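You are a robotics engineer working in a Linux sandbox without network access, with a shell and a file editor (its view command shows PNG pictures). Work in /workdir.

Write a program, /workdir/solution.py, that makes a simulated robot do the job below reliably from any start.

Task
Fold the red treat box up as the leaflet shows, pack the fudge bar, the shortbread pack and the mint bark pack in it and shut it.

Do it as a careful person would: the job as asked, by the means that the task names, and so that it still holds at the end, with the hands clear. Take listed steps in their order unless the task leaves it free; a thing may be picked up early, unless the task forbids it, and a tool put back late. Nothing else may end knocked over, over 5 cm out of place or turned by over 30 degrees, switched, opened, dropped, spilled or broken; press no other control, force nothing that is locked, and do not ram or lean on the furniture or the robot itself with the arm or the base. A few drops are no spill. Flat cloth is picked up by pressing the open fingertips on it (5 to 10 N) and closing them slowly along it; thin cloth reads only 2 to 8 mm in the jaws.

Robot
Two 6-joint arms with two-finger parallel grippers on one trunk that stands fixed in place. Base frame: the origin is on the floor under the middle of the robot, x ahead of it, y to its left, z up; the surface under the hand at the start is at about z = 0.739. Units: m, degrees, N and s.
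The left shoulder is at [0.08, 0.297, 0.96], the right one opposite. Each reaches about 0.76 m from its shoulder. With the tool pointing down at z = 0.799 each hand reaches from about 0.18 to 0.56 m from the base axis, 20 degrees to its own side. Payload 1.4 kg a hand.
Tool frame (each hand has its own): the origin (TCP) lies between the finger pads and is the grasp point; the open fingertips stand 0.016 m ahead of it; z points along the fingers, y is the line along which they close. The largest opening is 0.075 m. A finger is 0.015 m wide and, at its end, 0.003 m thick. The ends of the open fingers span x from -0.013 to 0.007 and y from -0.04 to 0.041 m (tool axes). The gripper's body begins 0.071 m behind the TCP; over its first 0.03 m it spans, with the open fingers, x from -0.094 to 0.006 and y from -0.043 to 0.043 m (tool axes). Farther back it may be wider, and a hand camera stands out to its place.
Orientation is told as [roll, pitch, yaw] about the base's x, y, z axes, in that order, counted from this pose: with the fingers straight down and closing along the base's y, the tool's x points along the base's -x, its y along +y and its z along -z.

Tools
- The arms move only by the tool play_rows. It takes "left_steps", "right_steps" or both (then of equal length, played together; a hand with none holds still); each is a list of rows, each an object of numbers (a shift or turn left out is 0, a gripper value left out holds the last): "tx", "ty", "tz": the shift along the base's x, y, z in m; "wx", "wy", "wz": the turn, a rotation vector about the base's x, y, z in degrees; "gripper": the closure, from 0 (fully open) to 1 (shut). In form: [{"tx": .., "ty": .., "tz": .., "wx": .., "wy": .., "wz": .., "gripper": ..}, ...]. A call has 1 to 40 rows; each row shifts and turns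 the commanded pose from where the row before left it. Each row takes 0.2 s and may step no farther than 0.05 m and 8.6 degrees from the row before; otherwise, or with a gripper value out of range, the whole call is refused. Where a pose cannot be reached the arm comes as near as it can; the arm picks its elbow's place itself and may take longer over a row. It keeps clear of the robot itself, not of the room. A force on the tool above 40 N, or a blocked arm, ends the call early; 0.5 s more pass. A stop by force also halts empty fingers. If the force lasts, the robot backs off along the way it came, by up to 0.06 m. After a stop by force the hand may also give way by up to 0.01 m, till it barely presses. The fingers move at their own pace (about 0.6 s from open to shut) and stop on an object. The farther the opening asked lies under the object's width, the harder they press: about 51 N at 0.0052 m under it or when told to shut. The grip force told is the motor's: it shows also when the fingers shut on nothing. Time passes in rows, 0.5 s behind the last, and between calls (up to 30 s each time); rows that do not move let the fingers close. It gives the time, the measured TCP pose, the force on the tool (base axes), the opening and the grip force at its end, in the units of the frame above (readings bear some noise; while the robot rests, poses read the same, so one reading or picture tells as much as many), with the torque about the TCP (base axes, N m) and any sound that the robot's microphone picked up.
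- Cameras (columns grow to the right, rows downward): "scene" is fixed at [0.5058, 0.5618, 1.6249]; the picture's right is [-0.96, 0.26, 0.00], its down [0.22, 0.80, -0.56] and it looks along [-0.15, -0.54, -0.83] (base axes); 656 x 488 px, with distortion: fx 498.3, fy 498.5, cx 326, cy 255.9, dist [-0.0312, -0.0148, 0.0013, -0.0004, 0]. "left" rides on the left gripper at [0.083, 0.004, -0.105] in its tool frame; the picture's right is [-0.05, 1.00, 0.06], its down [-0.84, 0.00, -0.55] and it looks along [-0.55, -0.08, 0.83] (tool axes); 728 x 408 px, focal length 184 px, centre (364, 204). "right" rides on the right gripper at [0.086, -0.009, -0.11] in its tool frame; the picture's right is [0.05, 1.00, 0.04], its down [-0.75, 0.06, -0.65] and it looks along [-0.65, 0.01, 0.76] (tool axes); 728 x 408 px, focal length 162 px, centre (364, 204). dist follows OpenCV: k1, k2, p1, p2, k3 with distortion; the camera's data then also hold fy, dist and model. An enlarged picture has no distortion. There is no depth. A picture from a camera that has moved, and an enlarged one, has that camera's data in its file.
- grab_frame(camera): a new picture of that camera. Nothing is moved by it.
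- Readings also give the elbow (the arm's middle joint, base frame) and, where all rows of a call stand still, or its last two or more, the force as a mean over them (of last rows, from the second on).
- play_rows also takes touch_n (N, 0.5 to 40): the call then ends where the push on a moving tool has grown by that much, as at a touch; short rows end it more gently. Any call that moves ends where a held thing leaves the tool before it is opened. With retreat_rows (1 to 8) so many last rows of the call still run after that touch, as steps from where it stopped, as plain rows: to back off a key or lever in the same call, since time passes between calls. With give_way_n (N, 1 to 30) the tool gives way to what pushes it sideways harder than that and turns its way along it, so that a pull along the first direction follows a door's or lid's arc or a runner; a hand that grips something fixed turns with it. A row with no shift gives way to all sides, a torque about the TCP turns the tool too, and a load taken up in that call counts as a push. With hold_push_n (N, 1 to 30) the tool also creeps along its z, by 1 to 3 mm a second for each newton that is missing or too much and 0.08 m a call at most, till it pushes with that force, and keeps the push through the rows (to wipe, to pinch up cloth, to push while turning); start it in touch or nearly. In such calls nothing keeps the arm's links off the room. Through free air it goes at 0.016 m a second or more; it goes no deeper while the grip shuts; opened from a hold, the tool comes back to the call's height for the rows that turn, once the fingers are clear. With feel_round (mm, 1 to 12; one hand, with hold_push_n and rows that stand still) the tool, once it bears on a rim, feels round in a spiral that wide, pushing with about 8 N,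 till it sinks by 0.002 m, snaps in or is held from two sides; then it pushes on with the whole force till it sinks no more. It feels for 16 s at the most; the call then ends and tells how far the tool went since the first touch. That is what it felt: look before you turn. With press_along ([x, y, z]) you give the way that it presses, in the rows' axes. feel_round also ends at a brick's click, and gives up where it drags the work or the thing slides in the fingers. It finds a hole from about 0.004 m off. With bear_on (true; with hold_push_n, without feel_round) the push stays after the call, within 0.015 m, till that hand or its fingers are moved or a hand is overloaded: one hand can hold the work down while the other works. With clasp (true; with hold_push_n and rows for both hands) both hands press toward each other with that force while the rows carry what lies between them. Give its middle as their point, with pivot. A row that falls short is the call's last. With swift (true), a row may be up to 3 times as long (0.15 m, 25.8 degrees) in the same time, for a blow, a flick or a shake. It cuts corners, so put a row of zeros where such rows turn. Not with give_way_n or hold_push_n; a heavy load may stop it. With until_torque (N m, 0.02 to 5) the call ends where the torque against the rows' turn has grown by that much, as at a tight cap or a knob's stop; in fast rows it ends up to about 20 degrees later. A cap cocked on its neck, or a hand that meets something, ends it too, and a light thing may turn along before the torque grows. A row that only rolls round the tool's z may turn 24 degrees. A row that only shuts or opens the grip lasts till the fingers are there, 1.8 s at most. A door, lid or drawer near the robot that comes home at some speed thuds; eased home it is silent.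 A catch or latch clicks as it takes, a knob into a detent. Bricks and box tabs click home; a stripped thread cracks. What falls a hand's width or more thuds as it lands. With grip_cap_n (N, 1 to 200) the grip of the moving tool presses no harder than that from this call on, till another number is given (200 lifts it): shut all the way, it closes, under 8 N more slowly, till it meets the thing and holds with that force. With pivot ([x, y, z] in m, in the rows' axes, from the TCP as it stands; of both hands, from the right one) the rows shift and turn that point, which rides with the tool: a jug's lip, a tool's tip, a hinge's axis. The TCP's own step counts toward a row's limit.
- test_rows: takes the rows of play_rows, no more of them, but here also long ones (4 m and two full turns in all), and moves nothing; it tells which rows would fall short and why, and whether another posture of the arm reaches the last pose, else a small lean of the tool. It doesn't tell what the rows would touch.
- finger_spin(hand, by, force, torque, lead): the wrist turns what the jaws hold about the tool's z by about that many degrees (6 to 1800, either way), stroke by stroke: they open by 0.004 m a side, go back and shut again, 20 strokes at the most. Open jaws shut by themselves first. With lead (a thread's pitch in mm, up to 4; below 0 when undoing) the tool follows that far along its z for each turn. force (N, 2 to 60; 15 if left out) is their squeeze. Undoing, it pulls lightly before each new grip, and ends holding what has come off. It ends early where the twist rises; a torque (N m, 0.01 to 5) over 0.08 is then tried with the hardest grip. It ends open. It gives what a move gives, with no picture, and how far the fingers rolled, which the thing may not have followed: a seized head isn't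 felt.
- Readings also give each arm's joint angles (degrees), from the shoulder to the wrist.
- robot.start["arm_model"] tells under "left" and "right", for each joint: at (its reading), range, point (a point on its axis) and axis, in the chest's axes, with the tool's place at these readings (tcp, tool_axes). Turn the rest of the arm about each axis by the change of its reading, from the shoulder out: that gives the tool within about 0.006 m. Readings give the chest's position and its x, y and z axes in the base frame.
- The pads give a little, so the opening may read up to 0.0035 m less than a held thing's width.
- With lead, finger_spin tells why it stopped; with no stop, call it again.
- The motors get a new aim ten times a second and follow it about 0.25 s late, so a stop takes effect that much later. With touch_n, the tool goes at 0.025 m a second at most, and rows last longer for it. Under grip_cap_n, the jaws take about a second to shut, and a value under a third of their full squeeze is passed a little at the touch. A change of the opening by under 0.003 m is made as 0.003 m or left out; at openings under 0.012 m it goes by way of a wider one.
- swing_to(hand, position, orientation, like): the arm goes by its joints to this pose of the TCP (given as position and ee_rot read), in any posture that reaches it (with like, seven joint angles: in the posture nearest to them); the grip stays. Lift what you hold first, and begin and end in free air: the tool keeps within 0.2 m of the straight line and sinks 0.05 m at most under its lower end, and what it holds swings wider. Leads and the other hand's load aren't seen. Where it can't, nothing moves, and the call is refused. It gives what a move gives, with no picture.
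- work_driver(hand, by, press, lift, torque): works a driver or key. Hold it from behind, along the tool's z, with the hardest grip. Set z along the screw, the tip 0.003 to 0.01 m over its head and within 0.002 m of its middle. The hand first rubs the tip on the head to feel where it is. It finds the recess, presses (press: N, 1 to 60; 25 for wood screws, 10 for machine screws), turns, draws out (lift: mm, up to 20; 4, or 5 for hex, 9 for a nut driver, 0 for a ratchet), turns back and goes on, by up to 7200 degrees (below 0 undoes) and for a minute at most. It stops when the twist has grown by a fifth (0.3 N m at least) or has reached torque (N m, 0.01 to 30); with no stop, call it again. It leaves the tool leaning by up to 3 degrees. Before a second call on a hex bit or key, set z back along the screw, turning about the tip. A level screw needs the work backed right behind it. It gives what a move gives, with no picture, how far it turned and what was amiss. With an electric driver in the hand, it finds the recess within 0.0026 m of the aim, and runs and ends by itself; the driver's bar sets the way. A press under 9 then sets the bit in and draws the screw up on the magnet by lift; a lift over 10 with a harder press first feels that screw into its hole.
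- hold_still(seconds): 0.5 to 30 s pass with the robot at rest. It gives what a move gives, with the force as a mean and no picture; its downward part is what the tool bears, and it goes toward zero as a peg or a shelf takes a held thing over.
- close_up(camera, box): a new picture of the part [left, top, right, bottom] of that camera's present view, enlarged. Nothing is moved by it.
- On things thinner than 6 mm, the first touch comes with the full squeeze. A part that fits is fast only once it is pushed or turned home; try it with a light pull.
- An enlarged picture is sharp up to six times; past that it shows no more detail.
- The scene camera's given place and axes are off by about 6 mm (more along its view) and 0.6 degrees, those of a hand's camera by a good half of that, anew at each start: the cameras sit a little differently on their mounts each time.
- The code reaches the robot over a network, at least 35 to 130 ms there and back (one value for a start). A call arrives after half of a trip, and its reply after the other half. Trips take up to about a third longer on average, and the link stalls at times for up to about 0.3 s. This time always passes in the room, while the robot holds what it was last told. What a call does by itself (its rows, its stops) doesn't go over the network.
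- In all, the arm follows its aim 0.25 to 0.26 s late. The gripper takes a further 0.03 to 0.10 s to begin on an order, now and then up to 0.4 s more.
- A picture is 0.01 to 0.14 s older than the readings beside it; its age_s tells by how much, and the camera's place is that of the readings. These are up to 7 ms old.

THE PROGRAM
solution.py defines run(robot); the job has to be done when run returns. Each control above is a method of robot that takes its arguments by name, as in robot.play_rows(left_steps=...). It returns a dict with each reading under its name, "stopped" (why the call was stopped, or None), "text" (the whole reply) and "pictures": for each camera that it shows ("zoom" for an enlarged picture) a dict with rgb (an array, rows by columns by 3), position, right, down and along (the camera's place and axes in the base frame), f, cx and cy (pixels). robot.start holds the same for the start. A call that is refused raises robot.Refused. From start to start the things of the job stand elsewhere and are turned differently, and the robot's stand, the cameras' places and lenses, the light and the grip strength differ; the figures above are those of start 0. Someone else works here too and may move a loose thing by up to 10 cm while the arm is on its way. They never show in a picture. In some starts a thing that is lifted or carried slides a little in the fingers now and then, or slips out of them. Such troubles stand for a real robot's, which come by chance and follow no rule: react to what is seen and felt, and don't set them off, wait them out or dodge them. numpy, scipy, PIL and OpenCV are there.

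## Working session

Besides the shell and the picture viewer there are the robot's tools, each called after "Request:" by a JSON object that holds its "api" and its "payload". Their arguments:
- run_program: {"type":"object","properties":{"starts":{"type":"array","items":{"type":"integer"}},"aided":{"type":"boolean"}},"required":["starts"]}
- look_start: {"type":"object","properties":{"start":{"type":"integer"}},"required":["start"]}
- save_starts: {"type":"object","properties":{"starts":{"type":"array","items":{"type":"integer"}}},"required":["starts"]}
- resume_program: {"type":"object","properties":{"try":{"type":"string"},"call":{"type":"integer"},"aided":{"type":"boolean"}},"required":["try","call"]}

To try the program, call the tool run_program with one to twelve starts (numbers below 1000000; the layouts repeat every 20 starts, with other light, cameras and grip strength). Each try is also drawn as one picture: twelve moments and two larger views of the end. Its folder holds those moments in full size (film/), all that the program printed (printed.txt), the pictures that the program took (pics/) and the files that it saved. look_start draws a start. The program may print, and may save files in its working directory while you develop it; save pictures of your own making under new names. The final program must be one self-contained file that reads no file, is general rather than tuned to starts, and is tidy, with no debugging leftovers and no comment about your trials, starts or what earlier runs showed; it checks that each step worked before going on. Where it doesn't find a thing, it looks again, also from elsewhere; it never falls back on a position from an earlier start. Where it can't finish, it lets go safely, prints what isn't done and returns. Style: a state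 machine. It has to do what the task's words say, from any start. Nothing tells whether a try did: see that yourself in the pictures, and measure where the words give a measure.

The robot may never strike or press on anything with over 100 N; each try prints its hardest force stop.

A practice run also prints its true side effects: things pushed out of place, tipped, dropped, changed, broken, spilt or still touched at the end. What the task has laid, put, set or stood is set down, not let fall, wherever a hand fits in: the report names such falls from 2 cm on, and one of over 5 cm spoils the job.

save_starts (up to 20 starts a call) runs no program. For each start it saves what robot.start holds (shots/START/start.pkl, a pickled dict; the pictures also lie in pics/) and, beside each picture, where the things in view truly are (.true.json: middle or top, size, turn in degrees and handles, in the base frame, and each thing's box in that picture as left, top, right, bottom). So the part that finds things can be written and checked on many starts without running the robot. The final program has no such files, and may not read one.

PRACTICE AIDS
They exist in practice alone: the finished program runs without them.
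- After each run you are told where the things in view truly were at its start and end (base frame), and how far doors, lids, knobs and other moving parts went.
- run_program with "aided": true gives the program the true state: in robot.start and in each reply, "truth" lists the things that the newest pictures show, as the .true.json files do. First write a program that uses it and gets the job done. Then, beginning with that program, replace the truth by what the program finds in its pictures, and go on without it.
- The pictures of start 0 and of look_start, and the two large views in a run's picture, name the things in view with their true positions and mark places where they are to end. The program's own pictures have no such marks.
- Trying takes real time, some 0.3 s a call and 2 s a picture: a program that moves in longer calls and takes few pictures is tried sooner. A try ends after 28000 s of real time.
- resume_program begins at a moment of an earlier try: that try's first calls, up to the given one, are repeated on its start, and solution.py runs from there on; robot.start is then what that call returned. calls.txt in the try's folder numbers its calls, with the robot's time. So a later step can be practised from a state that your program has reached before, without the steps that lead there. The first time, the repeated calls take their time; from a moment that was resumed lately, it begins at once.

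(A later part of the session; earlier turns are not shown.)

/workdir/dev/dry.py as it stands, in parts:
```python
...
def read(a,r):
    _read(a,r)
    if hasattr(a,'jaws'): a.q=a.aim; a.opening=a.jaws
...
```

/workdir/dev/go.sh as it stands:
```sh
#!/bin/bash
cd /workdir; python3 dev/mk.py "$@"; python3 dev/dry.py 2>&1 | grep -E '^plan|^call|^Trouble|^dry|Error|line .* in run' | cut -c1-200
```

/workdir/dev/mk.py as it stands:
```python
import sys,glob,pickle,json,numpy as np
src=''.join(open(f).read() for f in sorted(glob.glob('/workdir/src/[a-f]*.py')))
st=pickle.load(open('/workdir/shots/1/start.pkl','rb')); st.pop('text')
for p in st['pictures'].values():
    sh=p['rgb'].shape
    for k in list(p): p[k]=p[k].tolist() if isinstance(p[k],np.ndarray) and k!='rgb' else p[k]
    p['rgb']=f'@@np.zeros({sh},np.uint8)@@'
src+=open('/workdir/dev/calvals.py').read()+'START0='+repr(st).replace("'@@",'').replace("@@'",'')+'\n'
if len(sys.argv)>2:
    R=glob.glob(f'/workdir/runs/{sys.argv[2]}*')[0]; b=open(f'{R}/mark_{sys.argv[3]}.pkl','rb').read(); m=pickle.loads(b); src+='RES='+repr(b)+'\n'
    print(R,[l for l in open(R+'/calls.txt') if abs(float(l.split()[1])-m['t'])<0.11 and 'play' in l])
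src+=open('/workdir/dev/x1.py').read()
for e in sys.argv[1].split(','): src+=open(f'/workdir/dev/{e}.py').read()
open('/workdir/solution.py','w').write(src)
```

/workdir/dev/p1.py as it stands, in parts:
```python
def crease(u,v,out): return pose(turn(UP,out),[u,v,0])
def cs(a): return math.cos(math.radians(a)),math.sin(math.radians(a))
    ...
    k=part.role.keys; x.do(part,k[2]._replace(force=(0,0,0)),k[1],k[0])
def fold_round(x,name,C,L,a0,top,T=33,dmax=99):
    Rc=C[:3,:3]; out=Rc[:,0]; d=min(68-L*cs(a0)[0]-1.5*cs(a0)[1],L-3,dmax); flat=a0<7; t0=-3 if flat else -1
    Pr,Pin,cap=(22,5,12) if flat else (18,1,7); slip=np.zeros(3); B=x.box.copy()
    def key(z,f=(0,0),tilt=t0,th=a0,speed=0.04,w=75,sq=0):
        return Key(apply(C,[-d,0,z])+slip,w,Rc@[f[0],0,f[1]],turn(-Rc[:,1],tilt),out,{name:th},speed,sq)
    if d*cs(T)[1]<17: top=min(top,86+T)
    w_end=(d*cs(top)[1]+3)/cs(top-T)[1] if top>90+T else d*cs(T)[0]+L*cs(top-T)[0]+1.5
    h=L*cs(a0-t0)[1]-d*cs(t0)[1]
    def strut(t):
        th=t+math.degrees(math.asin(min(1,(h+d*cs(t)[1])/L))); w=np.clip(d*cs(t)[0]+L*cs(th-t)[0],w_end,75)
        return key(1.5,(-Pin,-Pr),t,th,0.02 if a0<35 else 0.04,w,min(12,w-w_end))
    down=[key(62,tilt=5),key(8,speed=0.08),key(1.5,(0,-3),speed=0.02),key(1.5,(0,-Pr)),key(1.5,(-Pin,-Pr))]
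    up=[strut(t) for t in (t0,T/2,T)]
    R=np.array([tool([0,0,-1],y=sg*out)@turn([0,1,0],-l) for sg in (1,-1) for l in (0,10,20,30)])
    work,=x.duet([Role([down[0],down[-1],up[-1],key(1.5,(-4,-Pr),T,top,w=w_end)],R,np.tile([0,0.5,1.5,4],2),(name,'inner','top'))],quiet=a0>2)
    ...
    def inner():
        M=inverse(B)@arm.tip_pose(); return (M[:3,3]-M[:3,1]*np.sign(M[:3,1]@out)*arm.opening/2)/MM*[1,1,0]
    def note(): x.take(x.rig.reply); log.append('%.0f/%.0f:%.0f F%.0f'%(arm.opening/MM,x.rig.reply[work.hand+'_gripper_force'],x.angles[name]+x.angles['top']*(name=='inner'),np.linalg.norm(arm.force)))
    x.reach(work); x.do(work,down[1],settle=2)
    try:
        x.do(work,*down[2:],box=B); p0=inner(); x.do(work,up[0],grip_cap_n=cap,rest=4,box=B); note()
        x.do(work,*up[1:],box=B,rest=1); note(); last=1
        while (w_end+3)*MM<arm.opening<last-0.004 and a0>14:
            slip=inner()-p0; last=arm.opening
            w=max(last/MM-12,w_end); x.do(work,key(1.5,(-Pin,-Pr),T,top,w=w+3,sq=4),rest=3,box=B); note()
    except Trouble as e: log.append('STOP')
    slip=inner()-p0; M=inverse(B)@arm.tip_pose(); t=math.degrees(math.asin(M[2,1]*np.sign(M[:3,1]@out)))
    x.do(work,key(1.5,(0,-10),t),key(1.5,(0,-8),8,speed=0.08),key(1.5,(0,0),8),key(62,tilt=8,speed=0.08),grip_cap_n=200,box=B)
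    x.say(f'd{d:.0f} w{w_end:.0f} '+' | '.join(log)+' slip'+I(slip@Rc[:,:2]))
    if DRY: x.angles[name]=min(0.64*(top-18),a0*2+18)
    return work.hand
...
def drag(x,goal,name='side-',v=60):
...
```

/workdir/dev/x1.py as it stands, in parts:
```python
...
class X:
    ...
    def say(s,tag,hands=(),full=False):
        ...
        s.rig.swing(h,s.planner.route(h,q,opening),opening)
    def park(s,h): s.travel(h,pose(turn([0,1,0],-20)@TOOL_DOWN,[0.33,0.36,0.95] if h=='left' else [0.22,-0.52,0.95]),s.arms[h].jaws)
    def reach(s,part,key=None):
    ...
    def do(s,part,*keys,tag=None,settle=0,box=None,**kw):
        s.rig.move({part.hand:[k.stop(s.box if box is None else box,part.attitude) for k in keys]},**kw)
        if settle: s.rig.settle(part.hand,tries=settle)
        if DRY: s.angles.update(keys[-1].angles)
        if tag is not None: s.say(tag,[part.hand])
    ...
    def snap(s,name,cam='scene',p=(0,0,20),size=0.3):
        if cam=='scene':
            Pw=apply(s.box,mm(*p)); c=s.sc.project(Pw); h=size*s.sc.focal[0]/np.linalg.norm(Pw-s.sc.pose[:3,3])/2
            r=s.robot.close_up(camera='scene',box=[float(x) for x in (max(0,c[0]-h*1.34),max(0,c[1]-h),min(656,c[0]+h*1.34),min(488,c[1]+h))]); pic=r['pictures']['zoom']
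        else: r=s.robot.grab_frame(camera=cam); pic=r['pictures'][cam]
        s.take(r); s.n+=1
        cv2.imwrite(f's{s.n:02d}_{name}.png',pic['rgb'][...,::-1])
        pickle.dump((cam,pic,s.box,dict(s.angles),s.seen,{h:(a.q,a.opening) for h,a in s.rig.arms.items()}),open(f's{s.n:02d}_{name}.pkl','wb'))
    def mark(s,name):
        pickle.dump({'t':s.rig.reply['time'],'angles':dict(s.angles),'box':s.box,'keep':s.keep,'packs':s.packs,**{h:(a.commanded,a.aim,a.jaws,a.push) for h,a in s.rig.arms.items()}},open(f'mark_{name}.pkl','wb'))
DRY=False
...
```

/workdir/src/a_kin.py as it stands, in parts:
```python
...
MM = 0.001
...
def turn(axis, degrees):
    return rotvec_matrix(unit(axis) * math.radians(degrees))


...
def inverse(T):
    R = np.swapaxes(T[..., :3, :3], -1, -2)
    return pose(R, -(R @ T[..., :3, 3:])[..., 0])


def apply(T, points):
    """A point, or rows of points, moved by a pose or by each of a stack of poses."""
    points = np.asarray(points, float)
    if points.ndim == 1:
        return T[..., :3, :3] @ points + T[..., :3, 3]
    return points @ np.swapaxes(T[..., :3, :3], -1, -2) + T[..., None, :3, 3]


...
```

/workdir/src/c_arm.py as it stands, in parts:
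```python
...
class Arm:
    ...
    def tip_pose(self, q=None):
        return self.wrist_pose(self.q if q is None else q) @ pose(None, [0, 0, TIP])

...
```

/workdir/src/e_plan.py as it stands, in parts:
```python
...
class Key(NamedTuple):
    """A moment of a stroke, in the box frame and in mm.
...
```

View /workdir/dev/a.png

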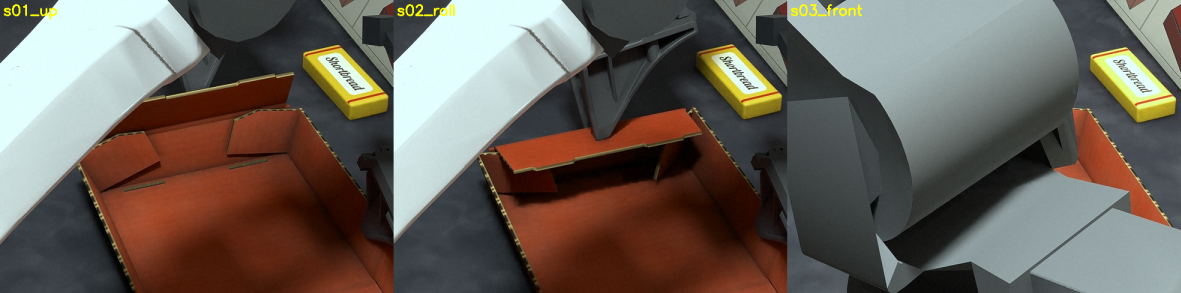

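```bash
cd /workdir
python3 - <<'E'
s=open('dev/p1.py').read()
s=s.replace("""    except Trouble as e: log.append('STOP')
""","""        if d>40 and iron:
            M=inverse(B)@arm.tip_pose(); w=arm.opening/MM; slip=inner()-p0; q=np.array([-d+w*cs(T)[0]+slip@out,w*cs(T)[1]]); r=np.linalg.norm(q)
            def ik(a,t,f,w,r=r): return Key(apply(C,[r*cs(a)[0],0,r*cs(a)[1]+1.5]),w,(0,0,-f),turn(-Rc[:,1],t),-out,{name:a},0.03)
            a1=math.degrees(math.atan2(q[1],q[0])); log.append('r%.0f a%.0f'%(r,a1))
            x.do(work,ik(a1+3,20,8,w+10),ik(145,5,9,45),box=B,grip_cap_n=200); note()
            for f in iron: x.do(work,ik(160,3,f,45),box=B,rest=1); note()
            x.snap('iron',work.hand)
            x.do(work,ik(145,3,5,45),ik(120,3,0,60,r+3),ik(80,3,0,60,35),ik(60,3,0,60,40),ik(72,3,0,60,70),box=B); x.say(' | '.join(log)); x.angles[name]=max(x.angles[name],90*DRY); return work.hand
    except Trouble as e: log.append('STOP')
""").replace("T=33,dmax=99)","T=33,dmax=99,iron=())").replace("    w_end=(d","    if d>40 and iron: top=140\n    w_end=(d")
open('dev/p1.py','w').write(s)
s=open('dev/x1.py').read()
s=s.replace("[0.22,-0.52,0.95]","[0.36,-0.45,0.95]")
open('dev/x1.py','w').write(s)
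E
cat > dev/e12.py <<'E'

def main(x):
    x.park(fold_round(x,'side+',crease(86.5,-30,0),49,67,160,iron=(12,18,24)))
    drag(x,(0.38,-0.03,-180),'side+')
    x.park(fold_round(x,'side-',crease(-86.5,0,180),49,79,160,T=42,iron=(12,18,24)))
    x.snap('sides'); x.say('end',full=True); x.mark('sides')
E
dev/go.sh p1,p2,e12 033 sides
```

```text
/workdir/runs/033_start1 ['119 253.9 s play_rows\n']
dry ok
plan 0.0s left at(125 95 75) z(0 0 -100) x(0 -100 0) -0.0;
```

```bash
cd /workdir && ls -la src dev && wc -l src/* dev/*.py
```

```text
dev:
total 188376
drwxr-xr-x 2 agent agent     4096 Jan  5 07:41 .
drwxr-xr-x 8 agent agent     4096 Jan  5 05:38 ..
-rw-r--r-- 1 agent agent      366 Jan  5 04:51 L.py
-rw-r--r-- 1 agent agent   463182 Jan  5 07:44 a.png
-rw-r--r-- 1 agent agent  2282892 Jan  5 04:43 b.png
-rw-r--r-- 1 agent agent    45467 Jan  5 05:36 body.pkl
-rw-r--r-- 1 agent agent 46326552 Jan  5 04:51 cal1.pkl
-rw-r--r-- 1 agent agent     2847 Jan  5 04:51 cal1.py
-rw-r--r-- 1 agent agent 46370636 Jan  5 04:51 cal11.pkl
-rw-r--r-- 1 agent agent 46414754 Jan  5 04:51 cal12.pkl
-rw-r--r-- 1 agent agent 45435128 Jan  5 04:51 cal18.pkl
-rw-r--r-- 1 agent agent     2307 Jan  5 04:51 cal2.py
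-rw-r--r-- 1 agent agent     1370 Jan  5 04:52 cal3.py
-rw-r--r-- 1 agent agent     1594 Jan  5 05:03 cal4.py
-rw-r--r-- 1 agent agent     1330 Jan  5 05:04 calvals.py
-rw-r--r-- 1 agent agent     3064 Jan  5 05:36 colfit.py
-rw-r--r-- 1 agent agent     2182 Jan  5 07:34 dry.py
-rw-r--r-- 1 agent agent      749 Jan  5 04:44 e1.py
-rw-r--r-- 1 agent agent      246 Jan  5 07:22 e10.py
-rw-r--r-- 1 agent agent     1778 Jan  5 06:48 e11.py
-rw-r--r-- 1 agent agent      277 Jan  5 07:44 e12.py
-rw-r--r-- 1 agent agent       84 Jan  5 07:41 e13.py
-rw-r--r-- 1 agent agent     1311 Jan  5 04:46 e2.py
-rw-r--r-- 1 agent agent     1167 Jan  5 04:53 e3.py
-rw-r--r-- 1 agent agent     1226 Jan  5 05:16 e4.py
-rw-r--r-- 1 agent agent      901 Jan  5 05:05 e5.py
-rw-r--r-- 1 agent agent     1104 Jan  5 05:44 e6.py
-rw-r--r-- 1 agent agent     1302 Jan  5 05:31 e7.py
-rw-r--r-- 1 agent agent     1360 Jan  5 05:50 e8.py
-rw-r--r-- 1 agent agent     1043 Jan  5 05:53 e9.py
-rw-r--r-- 1 agent agent     1061 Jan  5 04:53 fr.py
-rw-r--r-- 1 agent agent     1171 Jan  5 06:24 fr2.py
-rw-r--r-- 1 agent agent     1485 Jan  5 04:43 geo.py
-rwxr-xr-x 1 agent agent      146 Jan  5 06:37 go.sh
-rw-r--r-- 1 agent agent  2690681 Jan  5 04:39 m0.png
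-rw-r--r-- 1 agent agent  2664752 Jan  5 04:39 m1.png
-rw-r--r-- 1 agent agent      920 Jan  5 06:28 mk.py
-rw-r--r-- 1 agent agent      748 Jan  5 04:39 mont.py
-rw-r--r-- 1 agent agent     3494 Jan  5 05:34 old_arm.py
-rw-r--r-- 1 agent agent     2944 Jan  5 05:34 old_kin.py
-rw-r--r-- 1 agent agent     1269 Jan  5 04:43 outline.py
-rw-r--r-- 1 agent agent     4912 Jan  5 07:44 p1.py
-rw-r--r-- 1 agent agent     3418 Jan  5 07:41 p2.py
-rw-r--r-- 1 agent agent      824 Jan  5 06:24 plot.py
-rw-r--r-- 1 agent agent     1633 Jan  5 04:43 poses.pkl
-rw-r--r-- 1 agent agent     1283 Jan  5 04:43 rect.py
-rwxr-xr-x 1 agent agent      185 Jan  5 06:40 show.sh
-rw-r--r-- 1 agent agent      723 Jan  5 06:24 t.py
-rw-r--r-- 1 agent agent     2713 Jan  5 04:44 x0.py
-rw-r--r-- 1 agent agent     5919 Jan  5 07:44 x1.py

src:
total 52
drwxr-xr-x 2 agent agent  4096 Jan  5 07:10 .
drwxr-xr-x 8 agent agent  4096 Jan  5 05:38 ..
-rw-r--r-- 1 agent agent  5077 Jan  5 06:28 a_kin.py
-rw-r--r-- 1 agent agent  5161 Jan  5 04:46 b_box.py
-rw-r--r-- 1 agent agent  5728 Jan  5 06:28 c_arm.py
-rw-r--r-- 1 agent agent  5342 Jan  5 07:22 d_rig.py
-rw-r--r-- 1 agent agent 11724 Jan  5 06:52 e_plan.py
  129 src/a_kin.py
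  112 src/b_box.py
  117 src/c_arm.py
   98 src/d_rig.py
  226 src/e_plan.py
    8 dev/L.py
   54 dev/cal1.py
   42 dev/cal2.py
   25 dev/cal3.py
   25 dev/cal4.py
    2 dev/calvals.py
   51 dev/colfit.py
   32 dev/dry.py
   20 dev/e1.py
    8 dev/e10.py
   24 dev/e11.py
    6 dev/e12.py
    3 dev/e13.py
   26 dev/e2.py
   18 dev/e3.py
   20 dev/e4.py
   20 dev/e5.py
   23 dev/e6.py
   23 dev/e7.py
   27 dev/e8.py
   21 dev/e9.py
   19 dev/fr.py
   20 dev/fr2.py
   33 dev/geo.py
   14 dev/mk.py
   15 dev/mont.py
   70 dev/old_arm.py
  102 dev/old_kin.py
   24 dev/outline.py
   69 dev/p1.py
   41 dev/p2.py
   14 dev/plot.py
   25 dev/rect.py
   16 dev/t.py
   47 dev/x0.py
   89 dev/x1.py
 1758 total
```

```bash
cd /workdir && cat src/a_kin.py src/b_box.py src/c_arm.py
```

```text
import math
from typing import NamedTuple

import cv2
import numpy as np
from scipy.spatial.transform import Rotation

MM = 0.001
UP = np.array([0.0, 0.0, 1.0])
TOOL_DOWN = np.diag([-1.0, 1.0, -1.0])


def unit(v):
    v = np.asarray(v, float)
    return v / np.linalg.norm(v)


def rotvec_matrix(w):
    return cv2.Rodrigues(np.asarray(w, float))[0]


def matrix_rotvec(R):
    return Rotation.from_matrix(R).as_rotvec()


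def turn(axis, degrees):
    return rotvec_matrix(unit(axis) * math.radians(degrees))


def pose(R=None, p=None):
    R = np.eye(3) if R is None else R
    p = np.zeros(3) if p is None else np.asarray(p, float)
    T = np.zeros(np.broadcast_shapes(R.shape[:-2], p.shape[:-1]) + (4, 4))
    T[..., :3, :3], T[..., :3, 3], T[..., 3, 3] = R, p, 1
    return T


def inverse(T):
    R = np.swapaxes(T[..., :3, :3], -1, -2)
    return pose(R, -(R @ T[..., :3, 3:])[..., 0])


def apply(T, points):
    """A point, or rows of points, moved by a pose or by each of a stack of poses."""
    points = np.asarray(points, float)
    if points.ndim == 1:
        return T[..., :3, :3] @ points + T[..., :3, 3]
    return points @ np.swapaxes(T[..., :3, :3], -1, -2) + T[..., None, :3, 3]


def about(point, axis, degrees):
    R = turn(axis, degrees)
    return pose(R, np.asarray(point, float) - R @ point)


def blend(A, B, s):
    w = matrix_rotvec(B[:3, :3] @ A[:3, :3].T)
    return pose(rotvec_matrix(w * s) @ A[:3, :3], A[:3, 3] + s * (B[:3, 3] - A[:3, 3]))


def gap(A, B):
    """Shift and rotation vector (radians) that lead from pose A to pose B."""
    return np.r_[B[:3, 3] - A[:3, 3], matrix_rotvec(B[:3, :3] @ A[:3, :3].T)]


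def spin(axis, angle):
    """Rotation matrices about the x (0), y (1) or z (2) axis for an array of angles."""
    angle = np.asarray(angle, float)
    R = np.zeros(angle.shape + (3, 3))
    i, j = (axis + 1) % 3, (axis + 2) % 3
    R[..., axis, axis] = 1
    R[..., i, i] = R[..., j, j] = np.cos(angle)
    R[..., j, i] = np.sin(angle)
    R[..., i, j] = -R[..., j, i]
    return R


class Chain:
    """Closed-form kinematics of one arm. Joint angles are in radians; all methods take stacks, too."""
    JOINTS = [0, 1, 3, 4, 5, 6]
    SHOULDER = np.array([0.02, 0, 0])
    UPPER = np.array([0, 0, 0.264])
    FORE = np.array([0.245, 0, 0.06])
    NECK = np.array([0, 0, -0.074])
    WRIST = np.array([-0.044, 0, -0.1663])

    def __init__(self, model, chest):
        self.low, self.high = np.radians(model['range'])[self.JOINTS].T
        self.root = np.array(chest) + np.array(model['point'][0]) * [1, 1, 0]
        self.side = np.sign(self.root[1])

    def links(self, q):
        """Poses of the upper arm, the forearm, the neck (at the wrist) and the tool."""
        q = np.moveaxis(np.asarray(q, float), -1, 0)
        yaw = spin(2, -self.side * q[0])
        upper = pose(yaw @ spin(1, q[1]), self.root + yaw @ self.SHOULDER)
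        fore = upper @ pose(spin(1, q[2] - math.pi / 2), self.UPPER)
        neck = fore @ pose(spin(1, q[3] - math.pi / 2), self.FORE) @ pose(None, self.NECK)
        hand = spin(0, self.side * (q[4] - math.pi / 2)) @ spin(2, self.side * q[5]) @ TOOL_DOWN
        return upper, fore, neck, neck @ pose(hand, -hand @ self.WRIST)

    def forward(self, q):
        return self.links(q)[3]

    def axes(self, q):
        """The tool's pose, a point on each joint's axis and the axes."""
        upper, fore, neck, tool = self.links(q)
        across, wrist = upper[..., :3, 1], neck[..., :3, 3]
        points = self.root, upper[..., :3, 3], fore[..., :3, 3], apply(fore, self.FORE), wrist, wrist
        axes = -self.side * UP, across, across, across, self.side * neck[..., :3, 0], -self.side * tool[..., :3, 2]
        return tool, np.stack(np.broadcast_arrays(*points), -2), np.stack(np.broadcast_arrays(*axes), -2)

    def solve(self, tool):
        """Joint angles for a tool pose and the least room that they have to a joint's end."""
        R = tool[..., :3, :3]
        wrist = tool[..., :3, 3] + R @ self.WRIST - self.root
        azimuth = np.arctan2(wrist[..., 1], wrist[..., 0])
        local = spin(2, -azimuth) @ R @ TOOL_DOWN
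        pitch = np.arctan2(local[..., 0, 2], local[..., 2, 2])
        hand = spin(1, -pitch) @ local
        out = np.hypot(wrist[..., 0], wrist[..., 1]) - self.SHOULDER[0] - self.NECK[2] * np.sin(pitch)
        up = wrist[..., 2] - self.NECK[2] * np.cos(pitch)
        a, b, c = self.UPPER[2], np.linalg.norm(self.FORE), np.hypot(out, up)
        shoulder = np.arctan2(out, up) - np.arccos(np.clip((a * a + c * c - b * b) / (2 * a * c), -1, 1))
        elbow = np.arccos(np.clip((c * c - a * a - b * b) / (2 * a * b), -1, 1)) + math.asin(self.FORE[2] / b)
        q = np.stack([-self.side * azimuth, shoulder, elbow, pitch + math.pi - shoulder - elbow,
                      math.pi / 2 + self.side * np.arctan2(-hand[..., 1, 2], hand[..., 2, 2]),
                      self.side * np.arctan2(-hand[..., 0, 1], hand[..., 0, 0])], axis=-1)
        return q, np.minimum(np.minimum(q - self.low, self.high - q).min(axis=-1), 20 * (a + b - c))


# The blank in its own frame, in mm: u across, v from the front wall to the lid, w up.
HALF_CARD = 1.5


def mirrored(outline):
    return [(-u, v) for u, v in reversed(outline)]


def symmetric(half):
    return half + mirrored(half)


def build_panels():
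    """name: (parent, a point on the crease, the crease's axis, anticlockwise outline)"""
    east, west = (1, 0, 0), (-1, 0, 0)
    panels = {
        'base': (None, None, None, symmetric([(86.5, -91.6), (86.5, 91.6)])),
        'front': ('base', (0, -91.6), west, symmetric([(88, -140.5), (88, -96), (86.5, -91.6)])),
        'top': ('front', (0, -140.5), west, symmetric([(84.5, -147.5), (84.5, -140.5)])),
        'inner': ('top', (0, -147.5), west, symmetric(
            [(29.5, -194.2), (33, -197.2), (63.5, -197.2), (67, -194.2), (81, -194.2), (84.5, -147.5)])),
        'back': ('base', (0, 91.6), east, symmetric([(86.5, 91.6), (86.5, 140.7)])),
        'lid': ('back', (0, 140.7), east, symmetric([(82.2, 140.7), (82.2, 313.8)])),
        'flap': ('lid', (0, 313.8), east, symmetric([(77, 313.8), (65.5, 354)])),
    }
    right = {
        'side': ('base', (86.5, 0), (0, -1, 0),
                 [(86.5, -88.3), (135.6, -88.3), (135.6, 88.3), (86.5, 88.3)]),
        'front ear': ('side', (0, -88.3), west,
                      [(90, -147.2), (123.8, -147.2), (133.7, -127.7), (133.7, -88.3), (90, -88.3)]),
        'back ear': ('side', (0, 88.3), east,
                     [(90, 88.3), (133.7, 88.3), (133.7, 124.8), (123.8, 144.3), (90, 144.3)]),
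        'wing': ('lid', (82.2, 0), (0, -1, 0),
                 [(82.2, 147), (90, 149), (98, 153.7), (106.5, 163), (115, 176), (122.8, 191.5),
                  (122.8, 290.5), (82.2, 306.5)]),
    }
    for name, (parent, (u, v), axis, outline) in right.items():
        panels[name + '+'] = (parent + '+' * (parent == 'side'), (u, v), axis, outline)
        panels[name + '-'] = (parent + '-' * (parent == 'side'), (-u, v), (axis[0], -axis[1], 0),
                              mirrored(outline))
    return panels


PANELS = build_panels()


def panel_poses(angles):
    """Pose of each panel in the box frame (m) for the given crease angles (degrees)."""
    poses = {}
    for name, (parent, point, axis, _) in PANELS.items():
        poses[name] = np.eye(4) if parent is None else \
            poses[parent] @ about(np.r_[point, 0] * MM, axis, angles.get(name, 0.0))
    return poses


def build_rim(spacing=4.0):
    """Points along the cut edges: panel names, places (m) and outward normals."""
    outlines = {name: np.array(panel[3], np.float32) for name, panel in PANELS.items()}
    names, points, normals = [], [], []
    for name, outline in outlines.items():
        for a, b in zip(outline, np.roll(outline, -1, axis=0)):
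            length = np.linalg.norm(b - a)
            normal = np.array([b[1] - a[1], a[0] - b[0]]) / length
            count = int(length / spacing)
            for s in (np.arange(count) + 0.5) / max(count, 1):
                p = a + s * (b - a)
                beyond = [tuple(map(float, p + d * normal)) for d in (1.0, 5.0)]
                if all(cv2.pointPolygonTest(o, x, False) < 0 for o in outlines.values() for x in beyond):
                    names.append(name)
                    points.append(np.r_[p, 0] * MM)
                    normals.append(np.r_[normal, 0])
    return np.array(names), np.array(points), np.array(normals)


RIM_PANEL, RIM_POINT, RIM_NORMAL = build_rim()


class View:
    """A picture with its camera; the pose has x right, y down and z along the view."""

    def __init__(self, picture, camera_pose=None):
        self.rgb = picture['rgb']
        axes = np.array([picture['right'], picture['down'], picture['along']]).T
        self.told = pose(Rotation.from_matrix(axes).as_matrix(), picture['position'])
        self.pose = self.told.copy() if camera_pose is None else camera_pose
        self.focal = np.array([picture['f'], picture.get('fy', picture['f'])])
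        self.centre = np.array([picture['cx'], picture['cy']]) - 0.5
        self.dist = np.array(picture.get('dist', np.zeros(5)), float)
        self.size = np.array(self.rgb.shape[1::-1])

    def project(self, points, camera_pose=None):
        T = self.pose if camera_pose is None else camera_pose
        local = (np.asarray(points, float) - T[:3, 3]) @ T[:3, :3]
        xy = local[..., :2] / np.maximum(local[..., 2:], 1e-4)
        if self.dist.any():
            k1, k2, p1, p2, k3 = self.dist
            x, y = xy[..., 0], xy[..., 1]
            r2 = np.minimum(x * x + y * y, 1.2)
            radial = 1 + r2 * (k1 + r2 * (k2 + r2 * k3))
            xy = np.stack([x * radial + 2 * p1 * x * y + p2 * (r2 + 2 * x * x),
                           y * radial + p1 * (r2 + 2 * y * y) + 2 * p2 * x * y], axis=-1)
        return xy * self.focal + self.centre

    def inside(self, pixels, margin=2):
        return ((pixels >= margin) & (pixels <= self.size - 1 - margin)).all(axis=-1)


def sample(image, pixels):
    pixels = np.clip(pixels, -1e4, 1e4).astype(np.float32)
    return cv2.remap(image, pixels[..., 0], pixels[..., 1], cv2.INTER_LINEAR, borderMode=cv2.BORDER_REPLICATE)


HANDS = ('left', 'right')
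TIP = 0.016
FULL_OPENING = 0.075


# The arm as capsules, in mm: link, two ends, radius.
LIMBS = np.array([(3, 7, 0, 12, -50, 0, -59, 8), (3, 3, 56, -83, 3, -56, -83, 6), (3, -92, 64, -76, -92, -64, -76, 8),
                  (3, -45, 0, -120, -45, 0, -168, 31), (3, -8, 0, -118, 98, 0, -122, 10),
                  (2, 27, 0, 14, 73, 0, -4, 32), (2, 72, 0, 22, -3, 0, 62, 31), (2, 9, 1, 62, 9, -1, 62, 48),
                  (1, 30, 0, 61, 250, 0, 55, 33), (0, 0, 0, 0, 0, 0, 264, 36)])
TRUNK_FRONT = 0.172


def segment_distance(a0, a1, b0, b1):
    u, v, w = a1 - a0, b1 - b0, a0 - b0
    uu, uv, vv, uw, vw = ((x * y).sum(-1) for x, y in ((u, u), (u, v), (v, v), (u, w), (v, w)))
    s = np.clip((uv * vw - vv * uw) / (uu * vv - uv * uv + 1e-14), 0, 1)
    t = np.clip((uv * s + vw) / vv, 0, 1)
    s = np.clip((uv * t - uw) / uu, 0, 1)
    return np.linalg.norm(w + s[..., None] * u - t[..., None] * v, axis=-1)


def limb_ends(chain, q):
    """Both ends of every capsule, shaped (..., capsule, 2, 3)."""
    frames = np.stack(chain.links(q), axis=-3)[..., LIMBS[:, 0], :, :]
    ends = LIMBS[:, 1:7].reshape(-1, 2, 3) * MM
    return ends @ np.swapaxes(frames[..., :3, :3], -1, -2) + frames[..., None, :3, 3]


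def arms_clearance(one, other):
    a, b = one[..., :, None, :, :], other[..., None, :, :, :]
    distance = segment_distance(a[..., 0, :], a[..., 1, :], b[..., 0, :], b[..., 1, :])
    return (distance - (LIMBS[:, 7, None] + LIMBS[:, 7]) * MM).min(axis=(-1, -2))


def trunk_clearance(ends):
    hand = ends[..., :8, :, :]
    front = TRUNK_FRONT - np.clip(hand[..., 2] - 0.9, 0, 0.02)
    return (hand[..., 0] - LIMBS[:8, 7, None] * MM - front + np.maximum(np.abs(hand[..., 1]) - 0.42, 0) * 3).min(axis=(-1, -2))


class Arm:
    """One arm: its readings, its commanded pose and the errors that lie between them and the truth.

    Poses that the rest of the program deals in are true poses of the fingertip frame, which is the
    tool frame moved to the end of the fingers."""
    # Base shift and tilt, joint offsets, sag per N m, camera shift and tilt, posture-bound rest.
    ERROR_MEAN = np.r_[np.zeros(12), np.radians([0, 0.03, 0.06, 0.6, 0.6, 0.6]), np.zeros(12)]
    ERROR_SPREAD = np.r_[[0.006] * 3, np.radians([0.8, 1.0, 0.3]), np.radians([1, 1.2, 1.2, 1.5, 2, 1.5]),
                         np.radians([0.001, 0.05, 0.08, 0.2, 0.4, 0.4]), [0.004, 0.003, 0.008],
                         np.radians([0.4] * 3), [0.0009] * 3, np.radians([0.2] * 3)]
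    FRICTION_LAG = np.radians([0.35, 0.55, 0.27, 0.58, 0.62, 0.6])
    LAG_PER_NM = np.radians([0, 0.055, 0.12, 0.28, 0.2, 0])
    STIFFNESS = np.array([75.0, 74.0, 72.0, 29.0, 9.0, 9.0])
    WEIGHTS = 9.81 * np.array([0, 1.47, 0.98, 0.47, 0.40, 0.6])
    MASS_SHARES = np.diag([1, 0.5, 0.5, 0.3, 0, 0]) + np.diag([0, 0.5, 0.5, 0.7, 1], 1)

    def __init__(self, name, start):
        self.name = name
        self.chain = Chain(start['arm_model'][name], start['chest position'])
        self.errors = self.ERROR_MEAN.copy()
        self.push = np.zeros(4)
        self.lead = np.zeros(6)
        self.read(start)
        self.commanded = self.reading.copy()
        self.aim = self.q.copy()
        self.jaws = self.opening
        self.mount = inverse(self.reading) @ View(start['pictures'][name]).told

    def read(self, reply):
        turned = Rotation.from_euler('xyz', reply[self.name + '_ee_rot'], degrees=True).as_matrix()
        self.reading = pose(turned @ TOOL_DOWN, reply[self.name + '_position'])
        self.q = self.chain.solve(self.reading)[0]
        self.force = np.array(reply[self.name + '_contact_force'])
        self.opening = reply[self.name + '_opening']

    def gravity_torque(self, q):
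        tool, points, axes = self.chain.axes(q)
        centres = self.MASS_SHARES @ points
        centres[..., 5, :] = apply(tool, [-0.04, 0, -0.075])
        outward = np.triu(np.ones((6, 6))) * self.WEIGHTS
        lever = outward @ centres - points * outward.sum(axis=1)[:, None]
        return lever[..., 0] * axes[..., 1] - lever[..., 1] * axes[..., 0]

    def strain(self, q, force, offset=0.0):
        """How far the joints must be sent beyond q to push with a force, at an offset across the jaws."""
        tool, points, axes = self.chain.axes(q)
        contact = apply(tool, [0, 0, TIP]) + tool[..., :3, 1] * np.asarray(offset)[..., None]
        levers = np.cross(axes, contact[..., None, :] - points)
        return (levers * np.asarray(force)[..., None, :]).sum(axis=-1) / self.STIFFNESS

    def lag(self, q):
        return self.FRICTION_LAG + self.LAG_PER_NM * np.abs(self.gravity_torque(q))

    def wrist_pose(self, q, errors=None):
        e = self.errors if errors is None else errors
        bent = self.chain.forward(q + e[6:12] + e[12:18] * self.gravity_torque(q))
        shoulder = self.chain.root - 0.041 * UP
        tilt = rotvec_matrix(e[3:6])
        return pose(tilt, shoulder - tilt @ shoulder + e[:3]) @ bent @ pose(rotvec_matrix(e[27:30]), e[24:27])

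    def camera_pose(self, errors=None):
        e = self.errors if errors is None else errors
        shifted = pose(rotvec_matrix(e[21:24]) @ self.mount[:3, :3], self.mount[:3, 3] + e[18:21])
        return self.wrist_pose(self.q, e) @ shifted

    def tip_pose(self, q=None):
        return self.wrist_pose(self.q if q is None else q) @ pose(None, [0, 0, TIP])

    def joints_for(self, target):
        """Joint readings at which the fingertips are truly at the target, and their room."""
        q, room = self.chain.solve(target @ pose(None, [0, 0, -TIP]))
        for _ in range(3):
            q, room = self.chain.solve(target @ inverse(self.tip_pose(q)) @ self.chain.forward(q))
        return q, room
```

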